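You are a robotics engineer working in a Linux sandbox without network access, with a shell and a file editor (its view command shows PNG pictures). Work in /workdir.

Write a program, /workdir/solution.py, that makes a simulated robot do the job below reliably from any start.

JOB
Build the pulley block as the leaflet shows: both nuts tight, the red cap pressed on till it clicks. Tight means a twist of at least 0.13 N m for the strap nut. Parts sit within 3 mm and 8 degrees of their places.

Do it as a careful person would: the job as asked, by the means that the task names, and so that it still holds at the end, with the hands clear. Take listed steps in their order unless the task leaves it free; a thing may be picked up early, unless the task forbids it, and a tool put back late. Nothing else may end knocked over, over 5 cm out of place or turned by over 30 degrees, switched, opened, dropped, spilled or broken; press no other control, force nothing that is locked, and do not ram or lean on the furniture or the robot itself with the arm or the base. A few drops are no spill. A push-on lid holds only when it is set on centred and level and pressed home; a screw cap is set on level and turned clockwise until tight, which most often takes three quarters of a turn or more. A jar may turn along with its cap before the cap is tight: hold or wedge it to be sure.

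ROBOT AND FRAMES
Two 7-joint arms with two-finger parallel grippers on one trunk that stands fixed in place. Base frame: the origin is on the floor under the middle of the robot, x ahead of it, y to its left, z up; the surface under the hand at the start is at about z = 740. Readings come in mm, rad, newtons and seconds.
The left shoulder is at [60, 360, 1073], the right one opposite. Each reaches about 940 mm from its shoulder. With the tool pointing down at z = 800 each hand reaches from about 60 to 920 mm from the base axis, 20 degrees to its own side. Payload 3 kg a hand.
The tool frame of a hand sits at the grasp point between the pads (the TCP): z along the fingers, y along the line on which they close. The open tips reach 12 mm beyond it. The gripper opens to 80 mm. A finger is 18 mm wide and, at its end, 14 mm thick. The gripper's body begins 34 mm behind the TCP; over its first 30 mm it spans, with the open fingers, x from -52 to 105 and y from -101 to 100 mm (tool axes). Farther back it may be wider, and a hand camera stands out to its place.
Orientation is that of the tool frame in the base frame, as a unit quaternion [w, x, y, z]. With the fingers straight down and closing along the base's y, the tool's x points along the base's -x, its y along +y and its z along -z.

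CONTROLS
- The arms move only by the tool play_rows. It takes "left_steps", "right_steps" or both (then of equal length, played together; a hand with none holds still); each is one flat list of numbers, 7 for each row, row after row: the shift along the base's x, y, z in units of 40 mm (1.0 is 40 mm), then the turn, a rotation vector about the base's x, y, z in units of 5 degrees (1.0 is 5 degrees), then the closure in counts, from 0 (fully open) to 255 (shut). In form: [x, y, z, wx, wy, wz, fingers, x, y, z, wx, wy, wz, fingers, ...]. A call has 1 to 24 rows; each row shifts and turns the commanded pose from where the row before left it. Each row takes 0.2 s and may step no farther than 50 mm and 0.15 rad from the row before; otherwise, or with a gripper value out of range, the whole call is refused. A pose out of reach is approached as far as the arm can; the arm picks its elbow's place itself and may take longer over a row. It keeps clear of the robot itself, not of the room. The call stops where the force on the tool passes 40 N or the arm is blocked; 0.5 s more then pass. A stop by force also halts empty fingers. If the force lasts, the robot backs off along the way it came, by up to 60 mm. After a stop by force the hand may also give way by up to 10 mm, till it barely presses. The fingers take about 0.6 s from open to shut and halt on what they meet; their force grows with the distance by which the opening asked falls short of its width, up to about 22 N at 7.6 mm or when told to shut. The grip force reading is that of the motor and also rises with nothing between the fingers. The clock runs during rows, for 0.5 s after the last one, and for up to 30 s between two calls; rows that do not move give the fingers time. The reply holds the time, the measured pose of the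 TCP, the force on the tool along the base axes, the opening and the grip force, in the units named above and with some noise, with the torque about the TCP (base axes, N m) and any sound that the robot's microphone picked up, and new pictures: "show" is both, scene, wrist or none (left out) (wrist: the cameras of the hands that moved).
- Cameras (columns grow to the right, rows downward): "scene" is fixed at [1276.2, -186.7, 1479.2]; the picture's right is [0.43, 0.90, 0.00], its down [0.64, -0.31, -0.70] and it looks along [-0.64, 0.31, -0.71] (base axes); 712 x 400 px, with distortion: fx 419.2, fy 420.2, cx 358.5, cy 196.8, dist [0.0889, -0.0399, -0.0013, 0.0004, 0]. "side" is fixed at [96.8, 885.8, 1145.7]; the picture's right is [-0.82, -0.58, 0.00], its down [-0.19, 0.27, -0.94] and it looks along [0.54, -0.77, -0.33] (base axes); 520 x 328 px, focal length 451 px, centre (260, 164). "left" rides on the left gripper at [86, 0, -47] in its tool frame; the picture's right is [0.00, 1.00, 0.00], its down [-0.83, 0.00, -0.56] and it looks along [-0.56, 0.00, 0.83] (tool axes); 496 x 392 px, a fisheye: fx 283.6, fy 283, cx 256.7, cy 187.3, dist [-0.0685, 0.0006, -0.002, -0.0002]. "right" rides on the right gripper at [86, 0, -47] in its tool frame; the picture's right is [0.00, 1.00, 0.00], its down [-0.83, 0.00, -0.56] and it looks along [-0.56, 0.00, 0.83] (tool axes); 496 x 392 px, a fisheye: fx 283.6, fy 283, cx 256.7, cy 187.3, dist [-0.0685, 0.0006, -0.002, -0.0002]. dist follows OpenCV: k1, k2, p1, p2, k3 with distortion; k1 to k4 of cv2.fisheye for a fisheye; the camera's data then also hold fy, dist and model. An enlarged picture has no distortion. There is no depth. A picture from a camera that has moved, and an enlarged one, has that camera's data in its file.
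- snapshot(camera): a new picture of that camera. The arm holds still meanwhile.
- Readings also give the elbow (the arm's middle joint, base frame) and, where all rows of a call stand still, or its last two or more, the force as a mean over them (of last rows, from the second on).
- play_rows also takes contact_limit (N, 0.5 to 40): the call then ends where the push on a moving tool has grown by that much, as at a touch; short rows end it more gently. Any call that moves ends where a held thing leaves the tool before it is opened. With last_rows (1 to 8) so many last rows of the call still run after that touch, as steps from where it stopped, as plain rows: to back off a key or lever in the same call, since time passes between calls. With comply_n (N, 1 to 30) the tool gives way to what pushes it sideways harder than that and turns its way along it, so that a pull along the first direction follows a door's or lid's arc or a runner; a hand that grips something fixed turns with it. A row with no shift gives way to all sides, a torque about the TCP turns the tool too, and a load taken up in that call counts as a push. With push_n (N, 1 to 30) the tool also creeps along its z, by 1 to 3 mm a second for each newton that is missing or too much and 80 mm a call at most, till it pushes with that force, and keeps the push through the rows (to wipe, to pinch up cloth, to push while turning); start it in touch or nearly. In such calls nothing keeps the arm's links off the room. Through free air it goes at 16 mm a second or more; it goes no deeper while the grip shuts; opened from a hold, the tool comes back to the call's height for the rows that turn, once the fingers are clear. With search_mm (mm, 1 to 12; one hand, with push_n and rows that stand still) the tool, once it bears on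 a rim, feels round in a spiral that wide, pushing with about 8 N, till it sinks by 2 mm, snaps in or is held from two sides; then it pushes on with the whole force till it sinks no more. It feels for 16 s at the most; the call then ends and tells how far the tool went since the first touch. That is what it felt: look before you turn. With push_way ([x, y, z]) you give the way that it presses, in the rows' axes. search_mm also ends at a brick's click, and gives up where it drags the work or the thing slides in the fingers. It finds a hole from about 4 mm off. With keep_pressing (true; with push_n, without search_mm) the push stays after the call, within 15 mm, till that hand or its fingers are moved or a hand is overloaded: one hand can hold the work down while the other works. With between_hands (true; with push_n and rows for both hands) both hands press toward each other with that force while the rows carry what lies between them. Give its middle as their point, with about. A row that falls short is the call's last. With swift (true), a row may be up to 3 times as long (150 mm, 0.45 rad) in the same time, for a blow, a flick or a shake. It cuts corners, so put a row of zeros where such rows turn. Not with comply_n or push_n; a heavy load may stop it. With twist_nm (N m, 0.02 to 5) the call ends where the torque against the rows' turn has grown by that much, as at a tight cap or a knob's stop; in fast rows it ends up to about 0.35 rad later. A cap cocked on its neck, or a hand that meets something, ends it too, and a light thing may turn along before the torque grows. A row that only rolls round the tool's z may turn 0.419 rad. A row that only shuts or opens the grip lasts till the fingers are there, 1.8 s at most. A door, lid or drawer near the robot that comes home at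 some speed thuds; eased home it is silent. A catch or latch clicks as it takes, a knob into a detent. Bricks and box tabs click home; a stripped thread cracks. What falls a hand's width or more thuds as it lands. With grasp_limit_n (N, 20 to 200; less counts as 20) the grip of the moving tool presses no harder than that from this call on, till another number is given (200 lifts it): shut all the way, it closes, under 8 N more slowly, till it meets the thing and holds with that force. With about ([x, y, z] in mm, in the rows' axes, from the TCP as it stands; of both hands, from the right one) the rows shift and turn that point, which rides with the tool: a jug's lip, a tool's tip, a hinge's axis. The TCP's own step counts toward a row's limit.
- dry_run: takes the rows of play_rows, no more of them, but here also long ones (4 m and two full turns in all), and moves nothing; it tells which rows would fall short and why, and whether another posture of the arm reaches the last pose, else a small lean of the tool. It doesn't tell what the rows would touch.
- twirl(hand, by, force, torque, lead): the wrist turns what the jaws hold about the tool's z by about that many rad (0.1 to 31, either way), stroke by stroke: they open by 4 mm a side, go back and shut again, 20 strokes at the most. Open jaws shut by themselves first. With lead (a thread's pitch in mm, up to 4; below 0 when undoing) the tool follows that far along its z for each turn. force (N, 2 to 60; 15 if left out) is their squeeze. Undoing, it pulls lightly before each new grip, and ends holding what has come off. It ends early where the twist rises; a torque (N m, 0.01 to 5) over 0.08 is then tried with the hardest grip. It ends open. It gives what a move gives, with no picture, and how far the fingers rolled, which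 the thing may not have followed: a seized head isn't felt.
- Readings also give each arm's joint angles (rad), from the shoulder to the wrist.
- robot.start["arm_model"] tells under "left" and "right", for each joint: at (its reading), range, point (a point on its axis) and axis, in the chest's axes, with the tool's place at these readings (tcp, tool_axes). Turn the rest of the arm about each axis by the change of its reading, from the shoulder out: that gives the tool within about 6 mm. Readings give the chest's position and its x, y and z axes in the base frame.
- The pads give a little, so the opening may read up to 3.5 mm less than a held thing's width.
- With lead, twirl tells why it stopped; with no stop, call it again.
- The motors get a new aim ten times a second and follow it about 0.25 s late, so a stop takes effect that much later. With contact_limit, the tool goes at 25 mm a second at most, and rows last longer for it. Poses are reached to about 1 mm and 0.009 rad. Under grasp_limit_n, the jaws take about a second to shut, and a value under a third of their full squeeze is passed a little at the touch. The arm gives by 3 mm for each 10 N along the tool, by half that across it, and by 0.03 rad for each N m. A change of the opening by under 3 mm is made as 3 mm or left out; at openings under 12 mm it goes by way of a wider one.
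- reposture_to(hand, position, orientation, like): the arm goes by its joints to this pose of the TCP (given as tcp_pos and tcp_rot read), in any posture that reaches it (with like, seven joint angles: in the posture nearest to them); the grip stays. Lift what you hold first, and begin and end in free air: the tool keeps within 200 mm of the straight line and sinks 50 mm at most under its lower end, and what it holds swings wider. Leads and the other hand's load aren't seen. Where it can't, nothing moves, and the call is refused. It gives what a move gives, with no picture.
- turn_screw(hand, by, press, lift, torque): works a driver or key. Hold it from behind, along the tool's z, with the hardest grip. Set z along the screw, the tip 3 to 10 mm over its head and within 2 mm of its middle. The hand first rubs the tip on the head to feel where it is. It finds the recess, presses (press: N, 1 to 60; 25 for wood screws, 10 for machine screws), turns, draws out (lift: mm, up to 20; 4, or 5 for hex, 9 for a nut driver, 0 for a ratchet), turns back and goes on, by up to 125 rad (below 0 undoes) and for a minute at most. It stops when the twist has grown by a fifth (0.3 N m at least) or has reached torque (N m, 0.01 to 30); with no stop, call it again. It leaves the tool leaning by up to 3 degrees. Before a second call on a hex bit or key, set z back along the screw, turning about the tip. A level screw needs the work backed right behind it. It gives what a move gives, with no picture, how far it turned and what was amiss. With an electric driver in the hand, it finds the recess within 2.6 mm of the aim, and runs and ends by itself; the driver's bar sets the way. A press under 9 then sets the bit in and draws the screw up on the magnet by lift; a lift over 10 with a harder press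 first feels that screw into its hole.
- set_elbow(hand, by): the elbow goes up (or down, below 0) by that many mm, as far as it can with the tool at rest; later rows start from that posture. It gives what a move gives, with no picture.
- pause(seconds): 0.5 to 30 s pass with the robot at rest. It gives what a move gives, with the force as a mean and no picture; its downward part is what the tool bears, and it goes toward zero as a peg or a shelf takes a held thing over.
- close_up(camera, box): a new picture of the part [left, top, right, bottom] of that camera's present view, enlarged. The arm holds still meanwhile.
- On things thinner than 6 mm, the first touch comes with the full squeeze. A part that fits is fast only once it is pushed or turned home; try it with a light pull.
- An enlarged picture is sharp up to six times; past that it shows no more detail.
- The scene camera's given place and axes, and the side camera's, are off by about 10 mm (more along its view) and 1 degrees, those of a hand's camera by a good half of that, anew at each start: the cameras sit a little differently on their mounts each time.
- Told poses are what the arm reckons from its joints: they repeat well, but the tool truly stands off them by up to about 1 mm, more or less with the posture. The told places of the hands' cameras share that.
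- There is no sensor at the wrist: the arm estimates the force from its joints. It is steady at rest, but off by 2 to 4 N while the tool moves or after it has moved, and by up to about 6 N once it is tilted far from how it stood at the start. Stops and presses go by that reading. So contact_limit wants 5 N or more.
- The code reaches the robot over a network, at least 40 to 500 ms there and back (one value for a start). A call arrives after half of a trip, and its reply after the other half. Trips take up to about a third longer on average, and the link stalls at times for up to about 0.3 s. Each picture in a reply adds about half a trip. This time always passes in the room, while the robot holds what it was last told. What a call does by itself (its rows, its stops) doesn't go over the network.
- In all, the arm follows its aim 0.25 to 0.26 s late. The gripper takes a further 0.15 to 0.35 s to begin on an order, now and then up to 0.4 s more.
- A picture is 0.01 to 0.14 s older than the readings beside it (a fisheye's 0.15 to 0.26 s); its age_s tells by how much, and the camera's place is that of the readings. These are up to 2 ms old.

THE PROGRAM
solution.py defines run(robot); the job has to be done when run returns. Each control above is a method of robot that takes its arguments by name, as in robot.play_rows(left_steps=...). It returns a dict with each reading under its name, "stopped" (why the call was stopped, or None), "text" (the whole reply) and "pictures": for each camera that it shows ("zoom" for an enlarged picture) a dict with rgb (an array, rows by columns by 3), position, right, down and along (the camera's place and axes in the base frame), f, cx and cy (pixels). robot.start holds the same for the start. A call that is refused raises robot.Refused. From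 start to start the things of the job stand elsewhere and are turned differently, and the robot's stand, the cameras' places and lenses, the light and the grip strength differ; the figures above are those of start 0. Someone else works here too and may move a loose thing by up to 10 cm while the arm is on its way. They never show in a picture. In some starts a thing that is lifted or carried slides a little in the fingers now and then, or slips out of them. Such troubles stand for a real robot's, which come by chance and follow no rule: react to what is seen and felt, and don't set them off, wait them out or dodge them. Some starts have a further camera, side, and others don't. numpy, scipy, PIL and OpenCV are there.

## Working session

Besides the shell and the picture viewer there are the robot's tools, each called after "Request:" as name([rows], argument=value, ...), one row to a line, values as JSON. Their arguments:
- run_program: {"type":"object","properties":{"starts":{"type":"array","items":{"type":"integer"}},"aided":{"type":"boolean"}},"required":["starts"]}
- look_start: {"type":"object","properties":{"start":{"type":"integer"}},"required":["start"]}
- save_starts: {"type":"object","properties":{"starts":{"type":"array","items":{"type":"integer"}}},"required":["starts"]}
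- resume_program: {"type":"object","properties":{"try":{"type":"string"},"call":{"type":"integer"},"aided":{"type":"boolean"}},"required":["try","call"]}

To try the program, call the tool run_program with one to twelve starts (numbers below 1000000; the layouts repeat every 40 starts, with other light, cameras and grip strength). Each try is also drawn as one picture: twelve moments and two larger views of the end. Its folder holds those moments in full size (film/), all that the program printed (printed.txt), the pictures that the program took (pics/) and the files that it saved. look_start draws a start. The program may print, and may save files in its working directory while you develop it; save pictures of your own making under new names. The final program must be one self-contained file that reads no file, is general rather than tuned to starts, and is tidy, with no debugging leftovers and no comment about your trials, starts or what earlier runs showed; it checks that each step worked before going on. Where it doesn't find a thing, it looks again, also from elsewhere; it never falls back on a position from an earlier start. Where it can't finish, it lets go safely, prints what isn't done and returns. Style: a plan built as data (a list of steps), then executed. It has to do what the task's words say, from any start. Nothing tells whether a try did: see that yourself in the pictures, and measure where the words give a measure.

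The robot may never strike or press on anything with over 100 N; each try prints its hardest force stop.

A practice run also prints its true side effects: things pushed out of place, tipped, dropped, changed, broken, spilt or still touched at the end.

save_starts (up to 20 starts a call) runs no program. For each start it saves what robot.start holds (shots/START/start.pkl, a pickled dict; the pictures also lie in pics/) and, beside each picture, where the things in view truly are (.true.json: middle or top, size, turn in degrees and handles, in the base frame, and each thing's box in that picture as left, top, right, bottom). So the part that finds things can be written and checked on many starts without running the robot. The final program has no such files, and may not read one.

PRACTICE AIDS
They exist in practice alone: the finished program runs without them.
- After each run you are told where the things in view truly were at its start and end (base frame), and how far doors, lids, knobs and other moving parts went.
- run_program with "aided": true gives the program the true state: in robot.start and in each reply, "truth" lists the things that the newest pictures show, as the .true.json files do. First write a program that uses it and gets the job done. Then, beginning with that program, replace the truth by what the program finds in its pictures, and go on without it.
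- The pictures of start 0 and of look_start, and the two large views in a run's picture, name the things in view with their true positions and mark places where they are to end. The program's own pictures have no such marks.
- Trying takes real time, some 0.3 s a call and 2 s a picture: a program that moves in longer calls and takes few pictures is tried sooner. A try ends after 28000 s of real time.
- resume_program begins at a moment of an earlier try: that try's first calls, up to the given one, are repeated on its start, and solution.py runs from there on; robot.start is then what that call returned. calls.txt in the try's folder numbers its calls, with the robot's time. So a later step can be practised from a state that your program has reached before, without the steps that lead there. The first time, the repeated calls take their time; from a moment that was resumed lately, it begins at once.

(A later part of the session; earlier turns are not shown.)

```bash
cd /workdir && ls -la . src dev runs && cat build.sh py && cat lib.py
```

```text
.:
total 84
drwxr-xr-x  9 agent agent  4096 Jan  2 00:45 .
drwxr-xr-x 22 root  root   4096 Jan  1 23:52 ..
drwxr-xr-x  2 agent agent  4096 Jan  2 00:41 __pycache__
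-rwxr-xr-x  1 agent agent    47 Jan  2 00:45 build.sh
drwxr-xr-x  2 agent agent  4096 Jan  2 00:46 dev
-rw-r--r--  1 agent agent 17026 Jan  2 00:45 kit.py
-rw-r--r--  1 agent agent  5108 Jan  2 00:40 lib.py
-rw-r--r--  1 agent agent   702 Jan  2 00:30 mont.py
drwxr-xr-x  2 agent agent  4096 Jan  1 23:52 pics
-rwxr-xr-x  1 agent agent    75 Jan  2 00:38 py
drwxr-xr-x  8 agent agent  4096 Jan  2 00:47 runs
drwxr-xr-x 42 agent agent  4096 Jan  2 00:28 shots
-rw-r--r--  1 agent agent  1691 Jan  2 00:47 solution.py
drwxr-xr-x  2 agent agent  4096 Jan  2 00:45 src
drwxr-xr-x  3 agent agent  4096 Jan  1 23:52 start0
-rw-r--r--  1 agent agent   255 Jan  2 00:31 truth.py

dev:
total 36
drwxr-xr-x 2 agent agent 4096 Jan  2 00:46 .
drwxr-xr-x 9 agent agent 4096 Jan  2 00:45 ..
-rw-r--r-- 1 agent agent  851 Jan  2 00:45 cal0.py
-rw-r--r-- 1 agent agent 1081 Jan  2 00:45 cal1.py
-rw-r--r-- 1 agent agent 1276 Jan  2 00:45 dv.py
-rw-r--r-- 1 agent agent 1254 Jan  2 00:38 hand.py
-rw-r--r-- 1 agent agent 1641 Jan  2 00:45 meas.py
-rw-r--r-- 1 agent agent 3144 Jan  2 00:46 shapefit.py
-rw-r--r-- 1 agent agent  491 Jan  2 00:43 showlog.py

runs:
total 32
drwxr-xr-x 8 agent agent 4096 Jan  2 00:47 .
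drwxr-xr-x 9 agent agent 4096 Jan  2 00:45 ..
drwxr-xr-x 4 agent agent 4096 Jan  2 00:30 004_start0
drwxr-xr-x 4 agent agent 4096 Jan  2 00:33 005_start0
drwxr-xr-x 4 agent agent 4096 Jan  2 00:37 006_start0
drwxr-xr-x 4 agent agent 4096 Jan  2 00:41 007_start0
drwxr-xr-x 4 agent agent 4096 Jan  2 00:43 008_start0
drwxr-xr-x 4 agent agent 4096 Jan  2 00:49 009_start0

src:
total 32
drwxr-xr-x 2 agent agent 4096 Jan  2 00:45 .
drwxr-xr-x 9 agent agent 4096 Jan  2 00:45 ..
-rw-r--r-- 1 agent agent 2058 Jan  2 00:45 a_geometry.py
-rw-r--r-- 1 agent agent 5090 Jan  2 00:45 b_shapes.py
-rw-r--r-- 1 agent agent 9878 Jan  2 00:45 d_vision.py
#!/bin/bash
cd /workdir; cat src/*.py > kit.py
#!/bin/bash
PYTHONPATH=/workdir:/workdir/dev:$PYTHONPATH exec python3 "$@"
import numpy as np, cv2, pickle, json
from scipy.spatial.transform import Rotation as Rot
from PIL import Image
def q2R(q): return Rot.from_quat([q[1],q[2],q[3],q[0]]).as_matrix()
DOWN=np.diag([-1.,1,-1])
def rot(axis,deg):
    a=np.array({'x':[1,0,0],'y':[0,1,0],'z':[0,0,1]}[axis] if isinstance(axis,str) else axis,float)
    return Rot.from_rotvec(a/np.linalg.norm(a)*np.radians(deg)).as_matrix()
class Cam:
    def __init__(s,p):
        s.rgb=p.get('rgb'); s.pos=np.array(p['position'],float)
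        M=np.array([p['right'],p['down'],p['along']],float).T
        u,_,vt=np.linalg.svd(M); s.R=u@vt
        s.f=p['f']; s.fy=p.get('fy',p['f']); s.cx=p['cx']; s.cy=p['cy']
        s.model=p.get('model'); s.dist=np.array(p.get('dist',[]),float)
    def project(s,P):
        P=np.asarray(P,float); q=(P-s.pos)@s.R
        z=np.maximum(q[...,2],1e-6)
        x=q[...,0]/z; y=q[...,1]/z
        if s.model=='fisheye':
            r=np.hypot(q[...,0],q[...,1])+1e-12; t=np.arctan2(r,q[...,2]); k=s.dist; t2=t*t
            td=t*(1+t2*(k[0]+t2*(k[1]+t2*(k[2]+t2*k[3]))))
            x=q[...,0]/r*td; y=q[...,1]/r*td
        elif s.model=='radial':
            k1,k2,p1,p2,k3=s.dist; r2=x*x+y*y; c=1+r2*(k1+r2*(k2+r2*k3))
            x,y=x*c+2*p1*x*y+p2*(r2+2*x*x), y*c+p1*(r2+2*y*y)+2*p2*x*y
        return np.stack([s.f*x+s.cx,s.fy*y+s.cy],-1)
    def ray(s,uv):
        uv=np.asarray(uv,float); x=(uv[...,0]-s.cx)/s.f; y=(uv[...,1]-s.cy)/s.fy
        if s.model=='fisheye':
            td=np.hypot(x,y)+1e-12; t=td.copy(); k=s.dist
            for _ in range(12):
                t2=t*t; t=td/(1+t2*(k[0]+t2*(k[1]+t2*(k[2]+t2*k[3]))))
            d=np.stack([x/td*np.sin(t),y/td*np.sin(t),np.cos(t)],-1)
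        else:
            if s.model=='radial':
                k1,k2,p1,p2,k3=s.dist; x0,y0=x,y
                for _ in range(12):
                    r2=x*x+y*y; c=1+r2*(k1+r2*(k2+r2*k3))
                    x,y=(x0-2*p1*x*y-p2*(r2+2*x*x))/c,(y0-p1*(r2+2*y*y)-2*p2*x*y)/c
            d=np.stack([x,y,np.ones_like(x)],-1); d/=np.linalg.norm(d,axis=-1,keepdims=True)
        return d@s.R.T
    def on_plane(s,uv,z):
        d=s.ray(uv); return s.pos+d*((z-s.pos[2])/d[...,2])[...,None]
    def ortho(s,x0,x1,y0,y1,z,res=1.0):
        """top view as the robot sees it: up = +x, left = +y"""
        xs=np.arange(x1,x0,-res); ys=np.arange(y1,y0,-res)
        P=np.stack(np.broadcast_arrays(xs[:,None],ys[None,:],z),-1).astype(float)
        uv=s.project(P).astype(np.float32)
        return cv2.remap(s.rgb,uv[...,0],uv[...,1],cv2.INTER_CUBIC)
def loadpic(path):
    p=json.load(open(path.replace('.png','.json'))); p['rgb']=np.array(Image.open(path).convert('RGB')); return p
class Bot:
    def __init__(s,robot):
        s.robot=robot; s.r=robot.start; s.g={'left':0,'right':0}; s.pic=dict(robot.start.get('pictures') or {}); s.log=[]
    def pose(s,h): return np.array(s.r[h+'_tcp_pos'],float),q2R(s.r[h+'_tcp_rot'])
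    def keep(s,r,tag=''):
        if 'left_tcp_pos' in r: s.r=r
        s.pic.update(r.get('pictures') or {})
        s.log.append((tag,r)); return r
    def brief(s,h,tag=''):
        r=s.r; print(tag,h,'t',r['time_s'],r[h+'_tcp_pos'],r[h+'_tcp_rot'],'F',r[h+'_force'],'M',r[h+'_moment'],'w',r[h+'_width'],r[h+'_grip_force'],'stop',r['stopped'])
    def rows(s,h,rows,**kw):
        flat=[]
        for d,w,g in rows: flat+= [float(v) for v in np.r_[np.array(d)/40,np.degrees(w)/5,g]]
        r=s.robot.play_rows(**{h+'_steps':flat},**kw); return s.keep(r)
    def move(s,h,p=None,R=None,g=None,step=40,wait=0,**kw):
        p0,R0=s.pose(h)
        p=p0 if p is None else np.array(p,float); R=R0 if R is None else R
        if g is not None: s.g[h]=g
        d=p-p0; w=Rot.from_matrix(R@R0.T).as_rotvec()
        n=int(max(1,np.ceil(np.linalg.norm(d)/step),np.ceil(np.linalg.norm(w)/0.14)))
        rows=[(d/n,w/n,s.g[h])]*n+[(np.zeros(3),np.zeros(3),s.g[h])]*wait
        while len(rows)>24:
            s.rows(h,rows[:24]); rows=rows[24:]
        return s.rows(h,rows,**kw)
    def cam(s,h):
        """the hand camera at the present pose, without picture"""
        p=dict(s.robot.start['pictures'][h]) if h in (s.robot.start.get('pictures') or {}) else dict(s.pic[h])
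        c=Cam(p); P,R=s.pose(h)
        c.pos=P+R@np.array([86,0,-47.]); c.R=R@np.array([[0,1,0],[-0.829,0,-0.559],[-0.559,0,0.829]]).T
        return c
    def zoom(s,h,P,radius,tag=''):
        c=s.cam(h); uv=c.project(np.array(P,float)); r=radius/np.linalg.norm(P-c.pos)*c.f
        box=[int(max(0,uv[0]-r)),int(max(0,uv[1]-r)),int(min(495,uv[0]+r)),int(min(391,uv[1]+r))]
        rr=s.robot.close_up(camera=h,box=box); s.keep(rr,tag); return rr
    def save(s,name='log.pkl'):
        pickle.dump(s.log,open(name,'wb'))
def hand_R(yaw=0,pitch=0,roll=0): return rot('z',yaw)@rot('x',roll)@rot('y',-pitch)@DOWN
def look(b,h,T,yaw,pitch,rel,radius,tag):
    """put target T at tool coords rel, zoom"""
    R=hand_R(yaw,pitch); T=np.array(T,float)
    b.move(h,T-R@np.array(rel,float),R,wait=1)
    if np.linalg.norm(b.pose(h)[0]-(T-R@np.array(rel,float)))>3: print('short',tag)
    return b.zoom(h,T,radius,tag)
```

```bash
cd /workdir && cat src/a_geometry.py src/b_shapes.py
```

```text
"""Builds the pulley block of the leaflet with two arms and their hand cameras.

Lengths are in mm and poses are 4 x 4 matrices. The frame of a part has its origin in the middle of its
underside and its z along its bore.
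"""
import itertools
from dataclasses import dataclass, field

import cv2
import numpy as np
from scipy.spatial.transform import Rotation

# ---------------------------------------------------------------- poses

UP = np.array([0.0, 0.0, 1.0])


def unit(v):
    v = np.asarray(v, float)
    return v / np.maximum(np.linalg.norm(v, axis=-1, keepdims=True), 1e-12)


def pose(at=(0, 0, 0), turn=None):
    T = np.eye(4)
    T[:3, 3] = at
    if turn is not None:
        T[:3, :3] = turn
    return T


def about(axis, degrees):
    return Rotation.from_rotvec(unit(axis) * np.radians(degrees)).as_matrix()


def rotvec(R):
    return Rotation.from_matrix(R).as_rotvec()


def inverse(T):
    return pose(-T[:3, :3].T @ T[:3, 3], T[:3, :3].T)


def carry(T, points):
    return np.asarray(points, float) @ T[:3, :3].T + T[:3, 3]


def shifted(T, by):
    return pose(T[:3, 3] + by, T[:3, :3])


def twisted(T, twist):
    """T shifted by the first three numbers and turned about its origin by the last three."""
    return pose(T[:3, 3] + twist[:3], Rotation.from_rotvec(twist[3:]).as_matrix() @ T[:3, :3])


def swing(a, b):
    """The shortest turn that takes direction a to direction b."""
    axis = np.cross(a, b)
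    if np.linalg.norm(axis) < 1e-9:
        axis = np.cross(a, [0.3, 0.5, 0.8])
    return about(axis, angle(a, b))


def angle(a, b):
    return float(np.degrees(np.arccos(np.clip(unit(a) @ unit(b), -1, 1))))


def heading(v):
    return float(np.degrees(np.arctan2(v[1], v[0])))


def wrap(degrees, period=360):
    return (degrees + period / 2) % period - period / 2


def hand_turn(yaw=0.0, pitch=0.0, roll=0.0):
    """Fingers down with the camera toward the robot; a positive pitch lowers the camera."""
    return about(UP, yaw) @ about((1, 0, 0), roll) @ about((0, -1, 0), pitch) @ np.diag([-1.0, 1.0, -1.0])


# ---------------------------------------------------------------- shapes


class Wall:
    """A profile of (offset, z) points swept round a point or a convex outline; side -1 makes it a bore."""

    def __init__(self, profile, at=(0, 0), outline=None, side=1, creases=True):
        self.offset, self.z = np.array(profile, float).T
        self.at, self.side, self.creases, self.outline = np.array(at, float), side, creases, outline
        if outline is None:
            turns = np.linspace(0, 2 * np.pi, 36 if self.offset.max() < 15 else 72, endpoint=False)
            self.outward = np.c_[np.cos(turns), np.sin(turns)]
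            self.path = 0 * self.outward + self.at
        else:
            along = unit(np.roll(outline, -1, 0) - np.roll(outline, 1, 0))
            self.outward = np.c_[along[:, 1], -along[:, 0]]
            self.path = outline + self.at
        self.support = (self.path * self.outward).sum(1)

    def gap(self, points):
        if self.outline is None:
            out = np.hypot(points[..., 0] - self.at[0], points[..., 1] - self.at[1])
        else:
            out = (points[..., :2] @ self.outward[::2].T - self.support[::2]).max(-1)
        return self.side * (out - np.interp(points[..., 2], self.z, self.offset))

    def samples(self):
        """Rows of point, tangent, the normals of the two faces that meet there, and whether they form a crease."""
        out = np.c_[self.outward, np.zeros(len(self.path))]
        along = np.cross(UP, out)
        rings = [np.c_[self.path + o * self.outward, np.full(len(out), z)] for o, z in zip(self.offset, self.z)]
        slopes = unit(np.c_[np.diff(self.z), -np.diff(self.offset)]) * self.side
        faces = [0 * out - UP] + [a * out + b * UP for a, b in slopes] + [0 * out + UP]
        rows = []
        for ring, below, above in zip(rings, faces, faces[1:]):
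            crease = self.creases & ((below * above).sum(1) < 0.9)
            rows.append(np.c_[ring, along, below, above, crease])
        for low, high, face in zip(rings, rings[1:], faces[1:]):
            count = int(np.linalg.norm(high[0] - low[0]) / 1.2) if self.side > 0 else 0
            before, after = face + np.roll(face, 1, 0), face + np.roll(face, -1, 0)
            for share in (np.arange(count) + 0.5) / max(count, 1):
                rows.append(np.c_[low + share * (high - low), unit(high - low), before, after, np.zeros(len(out))])
        return np.vstack(rows)


class Shape:
    """A solid made of pieces, each an outer wall followed by its bores."""

    def __init__(self, *pieces):
        self.pieces = pieces
        rows = np.vstack([wall.samples() for piece in pieces for wall in piece])
        self.points, self.tangents, self.face_a, self.face_b = (rows[:, k:k + 3] for k in (0, 3, 6, 9))
        self.crease = rows[:, 12] > 0
        self.low, self.high = self.points.min(0), self.points.max(0)
        self.middle = (self.low + self.high) / 2
        self.radius = np.linalg.norm(self.points - self.middle, axis=1).max()
        outer = np.vstack([piece[0].samples()[:, :3] for piece in pieces])
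        self.skin = outer[np.unique(np.round(outer / 3), axis=0, return_index=True)[1]]

    def gap(self, points):
        """Roughly the distance to the solid, below zero inside."""
        z = points[..., 2]
        return np.min([np.max([piece[0].z[0] - z, z - piece[0].z[-1]] + [wall.gap(points) for wall in piece], 0)
                       for piece in self.pieces], 0)

    def edges(self, eye):
        """Points and tangents of the creases and contours that can be seen from eye."""
        sight = eye - self.points
        a, b = (self.face_a * sight).sum(1) > 0, (self.face_b * sight).sum(1) > 0
        keep = np.flatnonzero((a != b) | (self.crease & a))
        steps = np.geomspace(0.4, 2 * self.radius, 14)
        rays = self.points[keep, None] + unit(sight[keep])[:, None] * steps[:, None]
        keep = keep[self.gap(rays).min(1) > -0.1]
        return self.points[keep], self.tangents[keep]


def barrel(radius, height, chamfer, at=(0, 0)):
    return Wall([(radius - chamfer, 0), (radius, chamfer), (radius, height - chamfer), (radius - chamfer, height)], at)


def bore(radius, height, chamfer, at=(0, 0)):
    return Wall([(radius + chamfer, 0), (radius, chamfer), (radius, height - chamfer), (radius + chamfer, height)],
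                at, side=-1)


def evenly(outline, count=96):
    closed = np.vstack([outline, outline[:1]])
    run = np.r_[0, np.cumsum(np.linalg.norm(np.diff(closed, axis=0), axis=1))]
    at = np.linspace(0, run[-1], count, endpoint=False)
    return np.c_[np.interp(at, run, closed[:, 0]), np.interp(at, run, closed[:, 1])]


def oval(half_length, half_width, power):
    t = np.linspace(0, 2 * np.pi, 720, endpoint=False)
    c = np.c_[np.cos(t), np.sin(t)]
    return evenly(np.sign(c) * np.abs(c) ** (2 / power) * [half_length, half_width])


def stadium(half_length, radius):
    t = np.linspace(0, 2 * np.pi, 180, endpoint=False) + 0.01
    return evenly(np.c_[radius * np.cos(t) + np.sign(np.cos(t)) * (half_length - radius), radius * np.sin(t)])
```

```bash
cd /workdir && cat src/d_vision.py; cat truth.py; cat dev/dv.py; cat solution.py
```

```text
# ---------------------------------------------------------------- pictures

BINS = 8


def camera_pose(picture):
    u, _, vt = np.linalg.svd(np.array([picture["right"], picture["down"], picture["along"]], float).T)
    return pose(picture["position"], u @ vt)


class View:
    """A picture, with the camera's told pose corrected by mount."""

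    def __init__(self, picture, mount=np.eye(4)):
        self.told = camera_pose(picture)
        self.pose = self.told @ mount
        self.focal = np.array([picture["f"], picture.get("fy", picture["f"])], float)
        self.centre = np.array([picture["cx"], picture["cy"]], float)
        self.model, self.dist = picture.get("model"), picture.get("dist")
        self.rgb = np.ascontiguousarray(picture["rgb"][..., :3])
        self.size = np.array(self.rgb.shape[1::-1])
        self.slopes = None

    @property
    def eye(self):
        return self.pose[:3, 3]

    def project(self, points):
        q = carry(inverse(self.pose), points)
        if self.model == "fisheye":
            r = np.hypot(q[..., 0], q[..., 1]) + 1e-9
            t = np.arctan2(r, q[..., 2])
            flat = q[..., :2] * (t * np.polyval([*self.dist[::-1], 1], t * t) / r)[..., None]
        else:
            flat = q[..., :2] / np.maximum(q[..., 2:], 1e-3)
        return flat * self.focal + self.centre

    def inside(self, pixels, border=2):
        return ((pixels > border) & (pixels < self.size - 1 - border)).all(-1)

    def rates(self, points):
        """How the pixels of these points move with them: an array of 2 x 3 matrices."""
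        here = self.project(points)
        return np.stack([self.project(points + 0.01 * axis) - here for axis in np.eye(3)], -1) / 0.01

    def scale(self, point):
        """Pixels for each mm at this point."""
        return float(np.linalg.svd(self.rates(np.array([point], float))[0], compute_uv=False)[1])

    def colours(self, points):
        pixels = self.project(points).astype(np.float32)
        flat = pixels.reshape(-1, pixels.shape[-2], 2)
        return cv2.remap(self.rgb, flat, None, cv2.INTER_LINEAR).reshape(*pixels.shape[:-1], 3)

    def gradients(self):
        """The structure tensor of the log colours (trace, and the doubled direction as a vector), in units of grain."""
        if self.slopes is None:
            image = cv2.GaussianBlur(np.log(self.rgb.astype(np.float32) + 30), (0, 0), 1.0)
            gx, gy = (cv2.Scharr(image, cv2.CV_32F, dx, 1 - dx, scale=1 / 32) for dx in (1, 0))
            tensor = np.dstack([(gx * gx + gy * gy).sum(2), (gx * gx - gy * gy).sum(2), 2 * (gx * gy).sum(2)])
            self.slopes = tensor / max(12 * float(np.median(tensor[..., 0])), 4e-4)
        return self.slopes

    def edge_maps(self, shrink):
        """For each direction, how near a thin edge of that direction is, at 1 / shrink of the resolution."""
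        tensor = self.gradients()
        power = np.hypot(tensor[..., 1], tensor[..., 2])
        way = np.arctan2(tensor[..., 2], tensor[..., 1]) / 2
        grid = np.dstack(np.meshgrid(*(np.arange(n, dtype=np.float32) for n in self.size)))
        step = np.dstack([np.cos(way), np.sin(way)])
        crest = power / (power + 1)
        for sign in (1, -1):
            crest *= power >= cv2.remap(power, grid + sign * step, None, cv2.INTER_LINEAR)
        maps = []
        for k in range(BINS):
            layer = crest * np.cos(way - k * np.pi / BINS) ** 12
            layer = cv2.dilate(layer, np.ones((shrink, shrink), np.uint8))[::shrink, ::shrink]
            maps.append(np.maximum(layer, 0.65 * cv2.dilate(layer, np.ones((3, 3), np.uint8))))
        return np.array(maps)


def model_edges(view, shape, T, hidden=None):
    """The model's edge points that this view should show, with their pixels and the normals there."""
    points, tangents = shape.edges(carry(inverse(T), view.eye))
    points, tangents = carry(T, points), tangents @ T[:3, :3].T
    if hidden is not None:
        keep = ~hidden(view, points)
        points, tangents = points[keep], tangents[keep]
    pixels = view.project(points)
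    along = unit(view.project(points + 0.01 * tangents) - pixels)
    return points, pixels, np.c_[-along[:, 1], along[:, 0]]


def spot(view, shape, guesses, reach, hidden=None, grain=0.4):
    """Slides the model's edges over the picture, up to reach from each guess; (score, pose), the best first."""
    scale = view.scale(carry(guesses[0], shape.middle))
    shrink = max(1, int(round(grain * scale)))
    far = int(np.ceil(reach * scale / shrink))
    pad = 2 * far + 1
    maps = np.pad(view.edge_maps(shrink), ((0, 0), (pad, pad), (pad, pad)))
    windows = np.lib.stride_tricks.sliding_window_view(maps, (pad, pad), (1, 2))
    found = []
    for T in guesses:
        _, pixels, normals = model_edges(view, shape, T, hidden)
        if len(pixels) < 12:
            continue
        some = np.linspace(0, len(pixels) - 1, min(len(pixels), 160)).astype(int)
        corner = np.clip(np.round(pixels[some] / shrink).astype(int) + pad - far, 0, np.array(windows.shape[2:0:-1]) - 1)
        bins = np.round(np.arctan2(normals[some, 1], normals[some, 0]) / np.pi * BINS).astype(int) % BINS
        score = windows[bins, corner[:, 1], corner[:, 0]].mean(0)
        row, column = np.unravel_index(score.argmax(), score.shape)
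        found.append((float(score.max()), T, (np.array([column, row]) - far) * shrink))
    return sorted(found, key=lambda item: -item[0])


def slid(view, T, point, shift, normal=UP):
    """T moved across normal so that the picture of point moves by shift."""
    target = view.project(point) + shift
    moved = np.array(point, float)
    for _ in range(3):
        rates = np.vstack([view.rates(moved[None])[0], normal])
        moved += np.linalg.solve(rates, np.r_[target - view.project(moved), 0])
    return shifted(T, moved - point)


def crests(view, pixels, normals, reach):
    """Offsets along each normal, and how surely a like-turned edge lies at each."""
    steps = np.arange(-reach, reach + 1, dtype=float)
    line = (pixels[:, None] + normals[:, None] * steps[:, None]).astype(np.float32)
    tensor = cv2.remap(view.gradients(), line, None, cv2.INTER_LINEAR)
    doubled = np.c_[normals[:, 0] ** 2 - normals[:, 1] ** 2, 2 * normals[:, 0] * normals[:, 1]]
    aligned = np.maximum((tensor[..., 1:] * doubled[:, None]).sum(-1), 0)
    height = np.sqrt(aligned)
    before, here, after = height[:, :-2], height[:, 1:-1], height[:, 2:]
    power = aligned[:, 1:-1]
    sure = ((here > before) & (here >= after)) * power / (power + 1) * (power / (tensor[:, 1:-1, 0] + 1e-6)) ** 2
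    return steps[1:-1] + np.clip(0.5 * (after - before) / (2 * here - before - after + 1e-9), -0.5, 0.5), sure


@dataclass
class Fit:
    pose: np.ndarray
    support: float
    mount: np.ndarray
    misfit: float


def fit_edges(views, shape, T, spread, shifts=None, hidden=None, mount_spread=None, widths=(0.7, 0.5, 0.35, 0.25)):
    """Fits the pose to the edges in the views.

    spread is the doubt in T (three lengths, three angles in degrees, about the shape's middle). Each view may sit
    a little off, as the arm's told pose does; with mount_spread the camera's mount is fitted as well.
    """
    start = centre = T @ pose(shape.middle)
    offset = pose(-shape.middle)
    shifts = np.zeros((len(views), 2)) if shifts is None else np.array(shifts, float)
    scales = [view.scale(centre[:3, 3]) for view in views]
    mount = first_mount = inverse(views[0].told) @ views[0].pose
    to_radians = np.repeat([1, np.pi / 180], 3)
    doubt = np.r_[spread * to_radians, (mount_spread or [1e-4] * 6) * to_radians, np.repeat(scales, 2) * 0.12]
    finest = [max(0.1, 0.9 / scale) for scale in scales]
    supports = [0.0]
    for width in [*widths, 0.17, 0.12, 0, 0, 0]:
        error = np.r_[centre[:3, 3] - start[:3, 3], rotvec(centre[:3, :3] @ start[:3, :3].T),
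                      mount[:3, 3] - first_mount[:3, 3], rotvec(mount[:3, :3] @ first_mount[:3, :3].T), shifts.ravel()]
        normal_matrix, pull = np.diag(doubt ** -2.0), -error / doubt ** 2
        supports = []
        for k, (view, scale) in enumerate(zip(views, scales)):
            points, pixels, normals = model_edges(view, shape, centre @ offset, hidden)
            pixels = pixels + shifts[k]
            keep = view.inside(pixels)
            if keep.sum() < 8:
                supports.append(0.0)
                continue
            points, pixels, normals = points[keep], pixels[keep], normals[keep]
            sigma = max(width, finest[k]) * scale
            offsets, sure = crests(view, pixels, normals, int(3 * sigma) + 2)
            weights = sure * np.exp(-0.5 * (offsets / sigma) ** 2)
            total = weights.sum(1)
            target = (weights * offsets).sum(1) / (total + 1e-9)
            supports.append(float((sure * np.exp(-0.125 * (offsets / sigma) ** 2)).max(1).mean()))
            rate = np.einsum("nij,ni->nj", view.rates(points), normals)
            rows = np.zeros((len(points), len(doubt)))
            rows[:, :6] = np.c_[rate, np.cross(points - centre[:3, 3], rate)]
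            rows[:, 6:12] = -np.c_[rate @ view.told[:3, :3], np.cross(points - view.eye, rate) @ view.told[:3, :3]]
            rows[:, 12 + 2 * k:14 + 2 * k] = normals
            weight = total / (total + 0.15) / (1.5 * sigma) ** 2
            normal_matrix += rows.T @ (rows * weight[:, None])
            pull += rows.T @ (weight * target)
        step = np.linalg.solve(normal_matrix, pull)
        centre = twisted(centre, step[:6])
        shifts += step[12:].reshape(-1, 2)
        if mount_spread:
            mount = twisted(mount, step[6:12])
            for view in views:
                view.pose = view.told @ mount
    misfit = float(np.max(np.linalg.norm(shifts, axis=1) / scales))
    return Fit(centre @ offset, float(np.mean(supports)), mount, misfit)


import json,glob
import numpy as np
def truth(s):
    T={}
    for f in glob.glob(f'/workdir/shots/{s}/pics/*.true.json'):
        for t in json.load(open(f))['things']:
            T[(t['name'],tuple(t['centre']))]=t
    return [T[k] for k in sorted(T)]
from kit import *
import pickle
from PIL import Image
def load(run):
    L=pickle.load(open(f'/workdir/runs/{run}/log.pkl','rb')); D={}
    for tag,r in L:
        if tag and r.get('pictures'): D.setdefault(tag,[]).append(list(r['pictures'].values())[0])
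    return D
def draw(view,shape,T,hidden=None,size=None,text='',shift=(0,0),crop=True):
    _,px,_=model_edges(view,shape,T,hidden); px=px+shift
    im=view.rgb.copy(); k=1.0; o=np.zeros(2)
    if size:
        if crop and len(px):
            lo,hi=px.min(0),px.max(0); c=(lo+hi)/2; r=(hi-lo).max()*0.62+3
        else: c=view.size/2; r=view.size.max()/2
        k=size/2/r; o=c-r
        im=cv2.warpAffine(im,np.array([[k,0,-o[0]*k],[0,k,-o[1]*k]]),(size,size),flags=cv2.INTER_CUBIC)
    for p in (px-o)*k: cv2.circle(im,tuple(np.round(p*16).astype(int)),14,(255,0,255),-1,cv2.LINE_AA,4)
    im=np.ascontiguousarray(im[::-1,::-1]); 
    for i,t in enumerate(text.split('\n')): cv2.putText(im,t,(3,14+15*i),0,0.45,(255,255,0),1,cv2.LINE_AA)
    return im
def sheet(ims,cols,out='/tmp/a.png'):
    ims=list(ims)
    while len(ims)%cols: ims.append(ims[0]*0)
    Image.fromarray(np.vstack([np.hstack(ims[i:i+cols]) for i in range(0,len(ims),cols)])).save(out)
np.set_printoptions(precision=2,suppress=True,linewidth=160)
import sys; sys.path.insert(0,'/workdir')
from lib import *
def run(robot):
    b=Bot(robot); h='left'; Z=np.zeros(3)
    b.move('right',[500,-350,950],DOWN)
    T=np.array([680,230,850.])
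    for i in range(4):
        b.move(h,T,DOWN,wait=1); b.brief(h,'goto')
    for i in range(3):
        b.rows(h,[(Z,Z,0)]); b.brief(h,'still')
    for i in range(5):
        b.rows(h,[(np.array([.3,.3,.3]),Z,0)]); b.brief(h,'+.3')
    for i in range(3):
        b.rows(h,[(np.array([-.5,-.5,-.5]),Z,0)]); b.brief(h,'-.5')
    for i in range(3):
        b.rows(h,[(Z,np.radians([.3,.3,.3]),0)]); b.brief(h,'rot')
    b.move(h,[680,260,775],DOWN,g=255,wait=3); b.brief(h,'above')
    r=b.rows(h,[(np.array([0,0,-2.]),Z,255)]*12,contact_limit=5); b.brief(h,'touch'); print(r['text'])
    r=b.rows(h,[(Z,Z,255)]*3); b.brief(h,'still')
    b.rows(h,[(np.array([0,0,-1.]),Z,255),(Z,Z,255),(Z,Z,255)]); b.brief(h,'-1')
    b.rows(h,[(np.array([0,0,-1.]),Z,255),(Z,Z,255),(Z,Z,255)]); b.brief(h,'-1')
    for i in range(5):
        b.rows(h,[(np.array([0,0,1.]),Z,255),(Z,Z,255),(Z,Z,255)]); b.brief(h,'+1')
    b.rows(h,[(np.array([0,0,4.]),Z,255),(Z,Z,255),(Z,Z,255)]); b.brief(h,'+4')
    r=b.rows(h,[(np.array([0,0,-.6]),Z,255)]*20,contact_limit=5); b.brief(h,'touch')
    b.rows(h,[(np.array([0,0,20.]),Z,255),(Z,Z,255),(Z,Z,255)]); b.brief(h,'+20')
    for g in (200,180,128,60): b.rows(h,[(Z,Z,g)]); b.brief(h,'g%d'%g)
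    for P,R in (([880,100,760],hand_R(-17,30)),([900,75,752],hand_R(161,-45)),([860,200,760],hand_R(0,0))):
        p0,R0=b.pose(h); w=Rot.from_matrix(R@R0.T).as_rotvec()
        r=robot.dry_run(left_steps=[float(v) for v in np.r_[(np.array(P)-p0)/40,np.degrees(w)/5,0]]); print(r)
```

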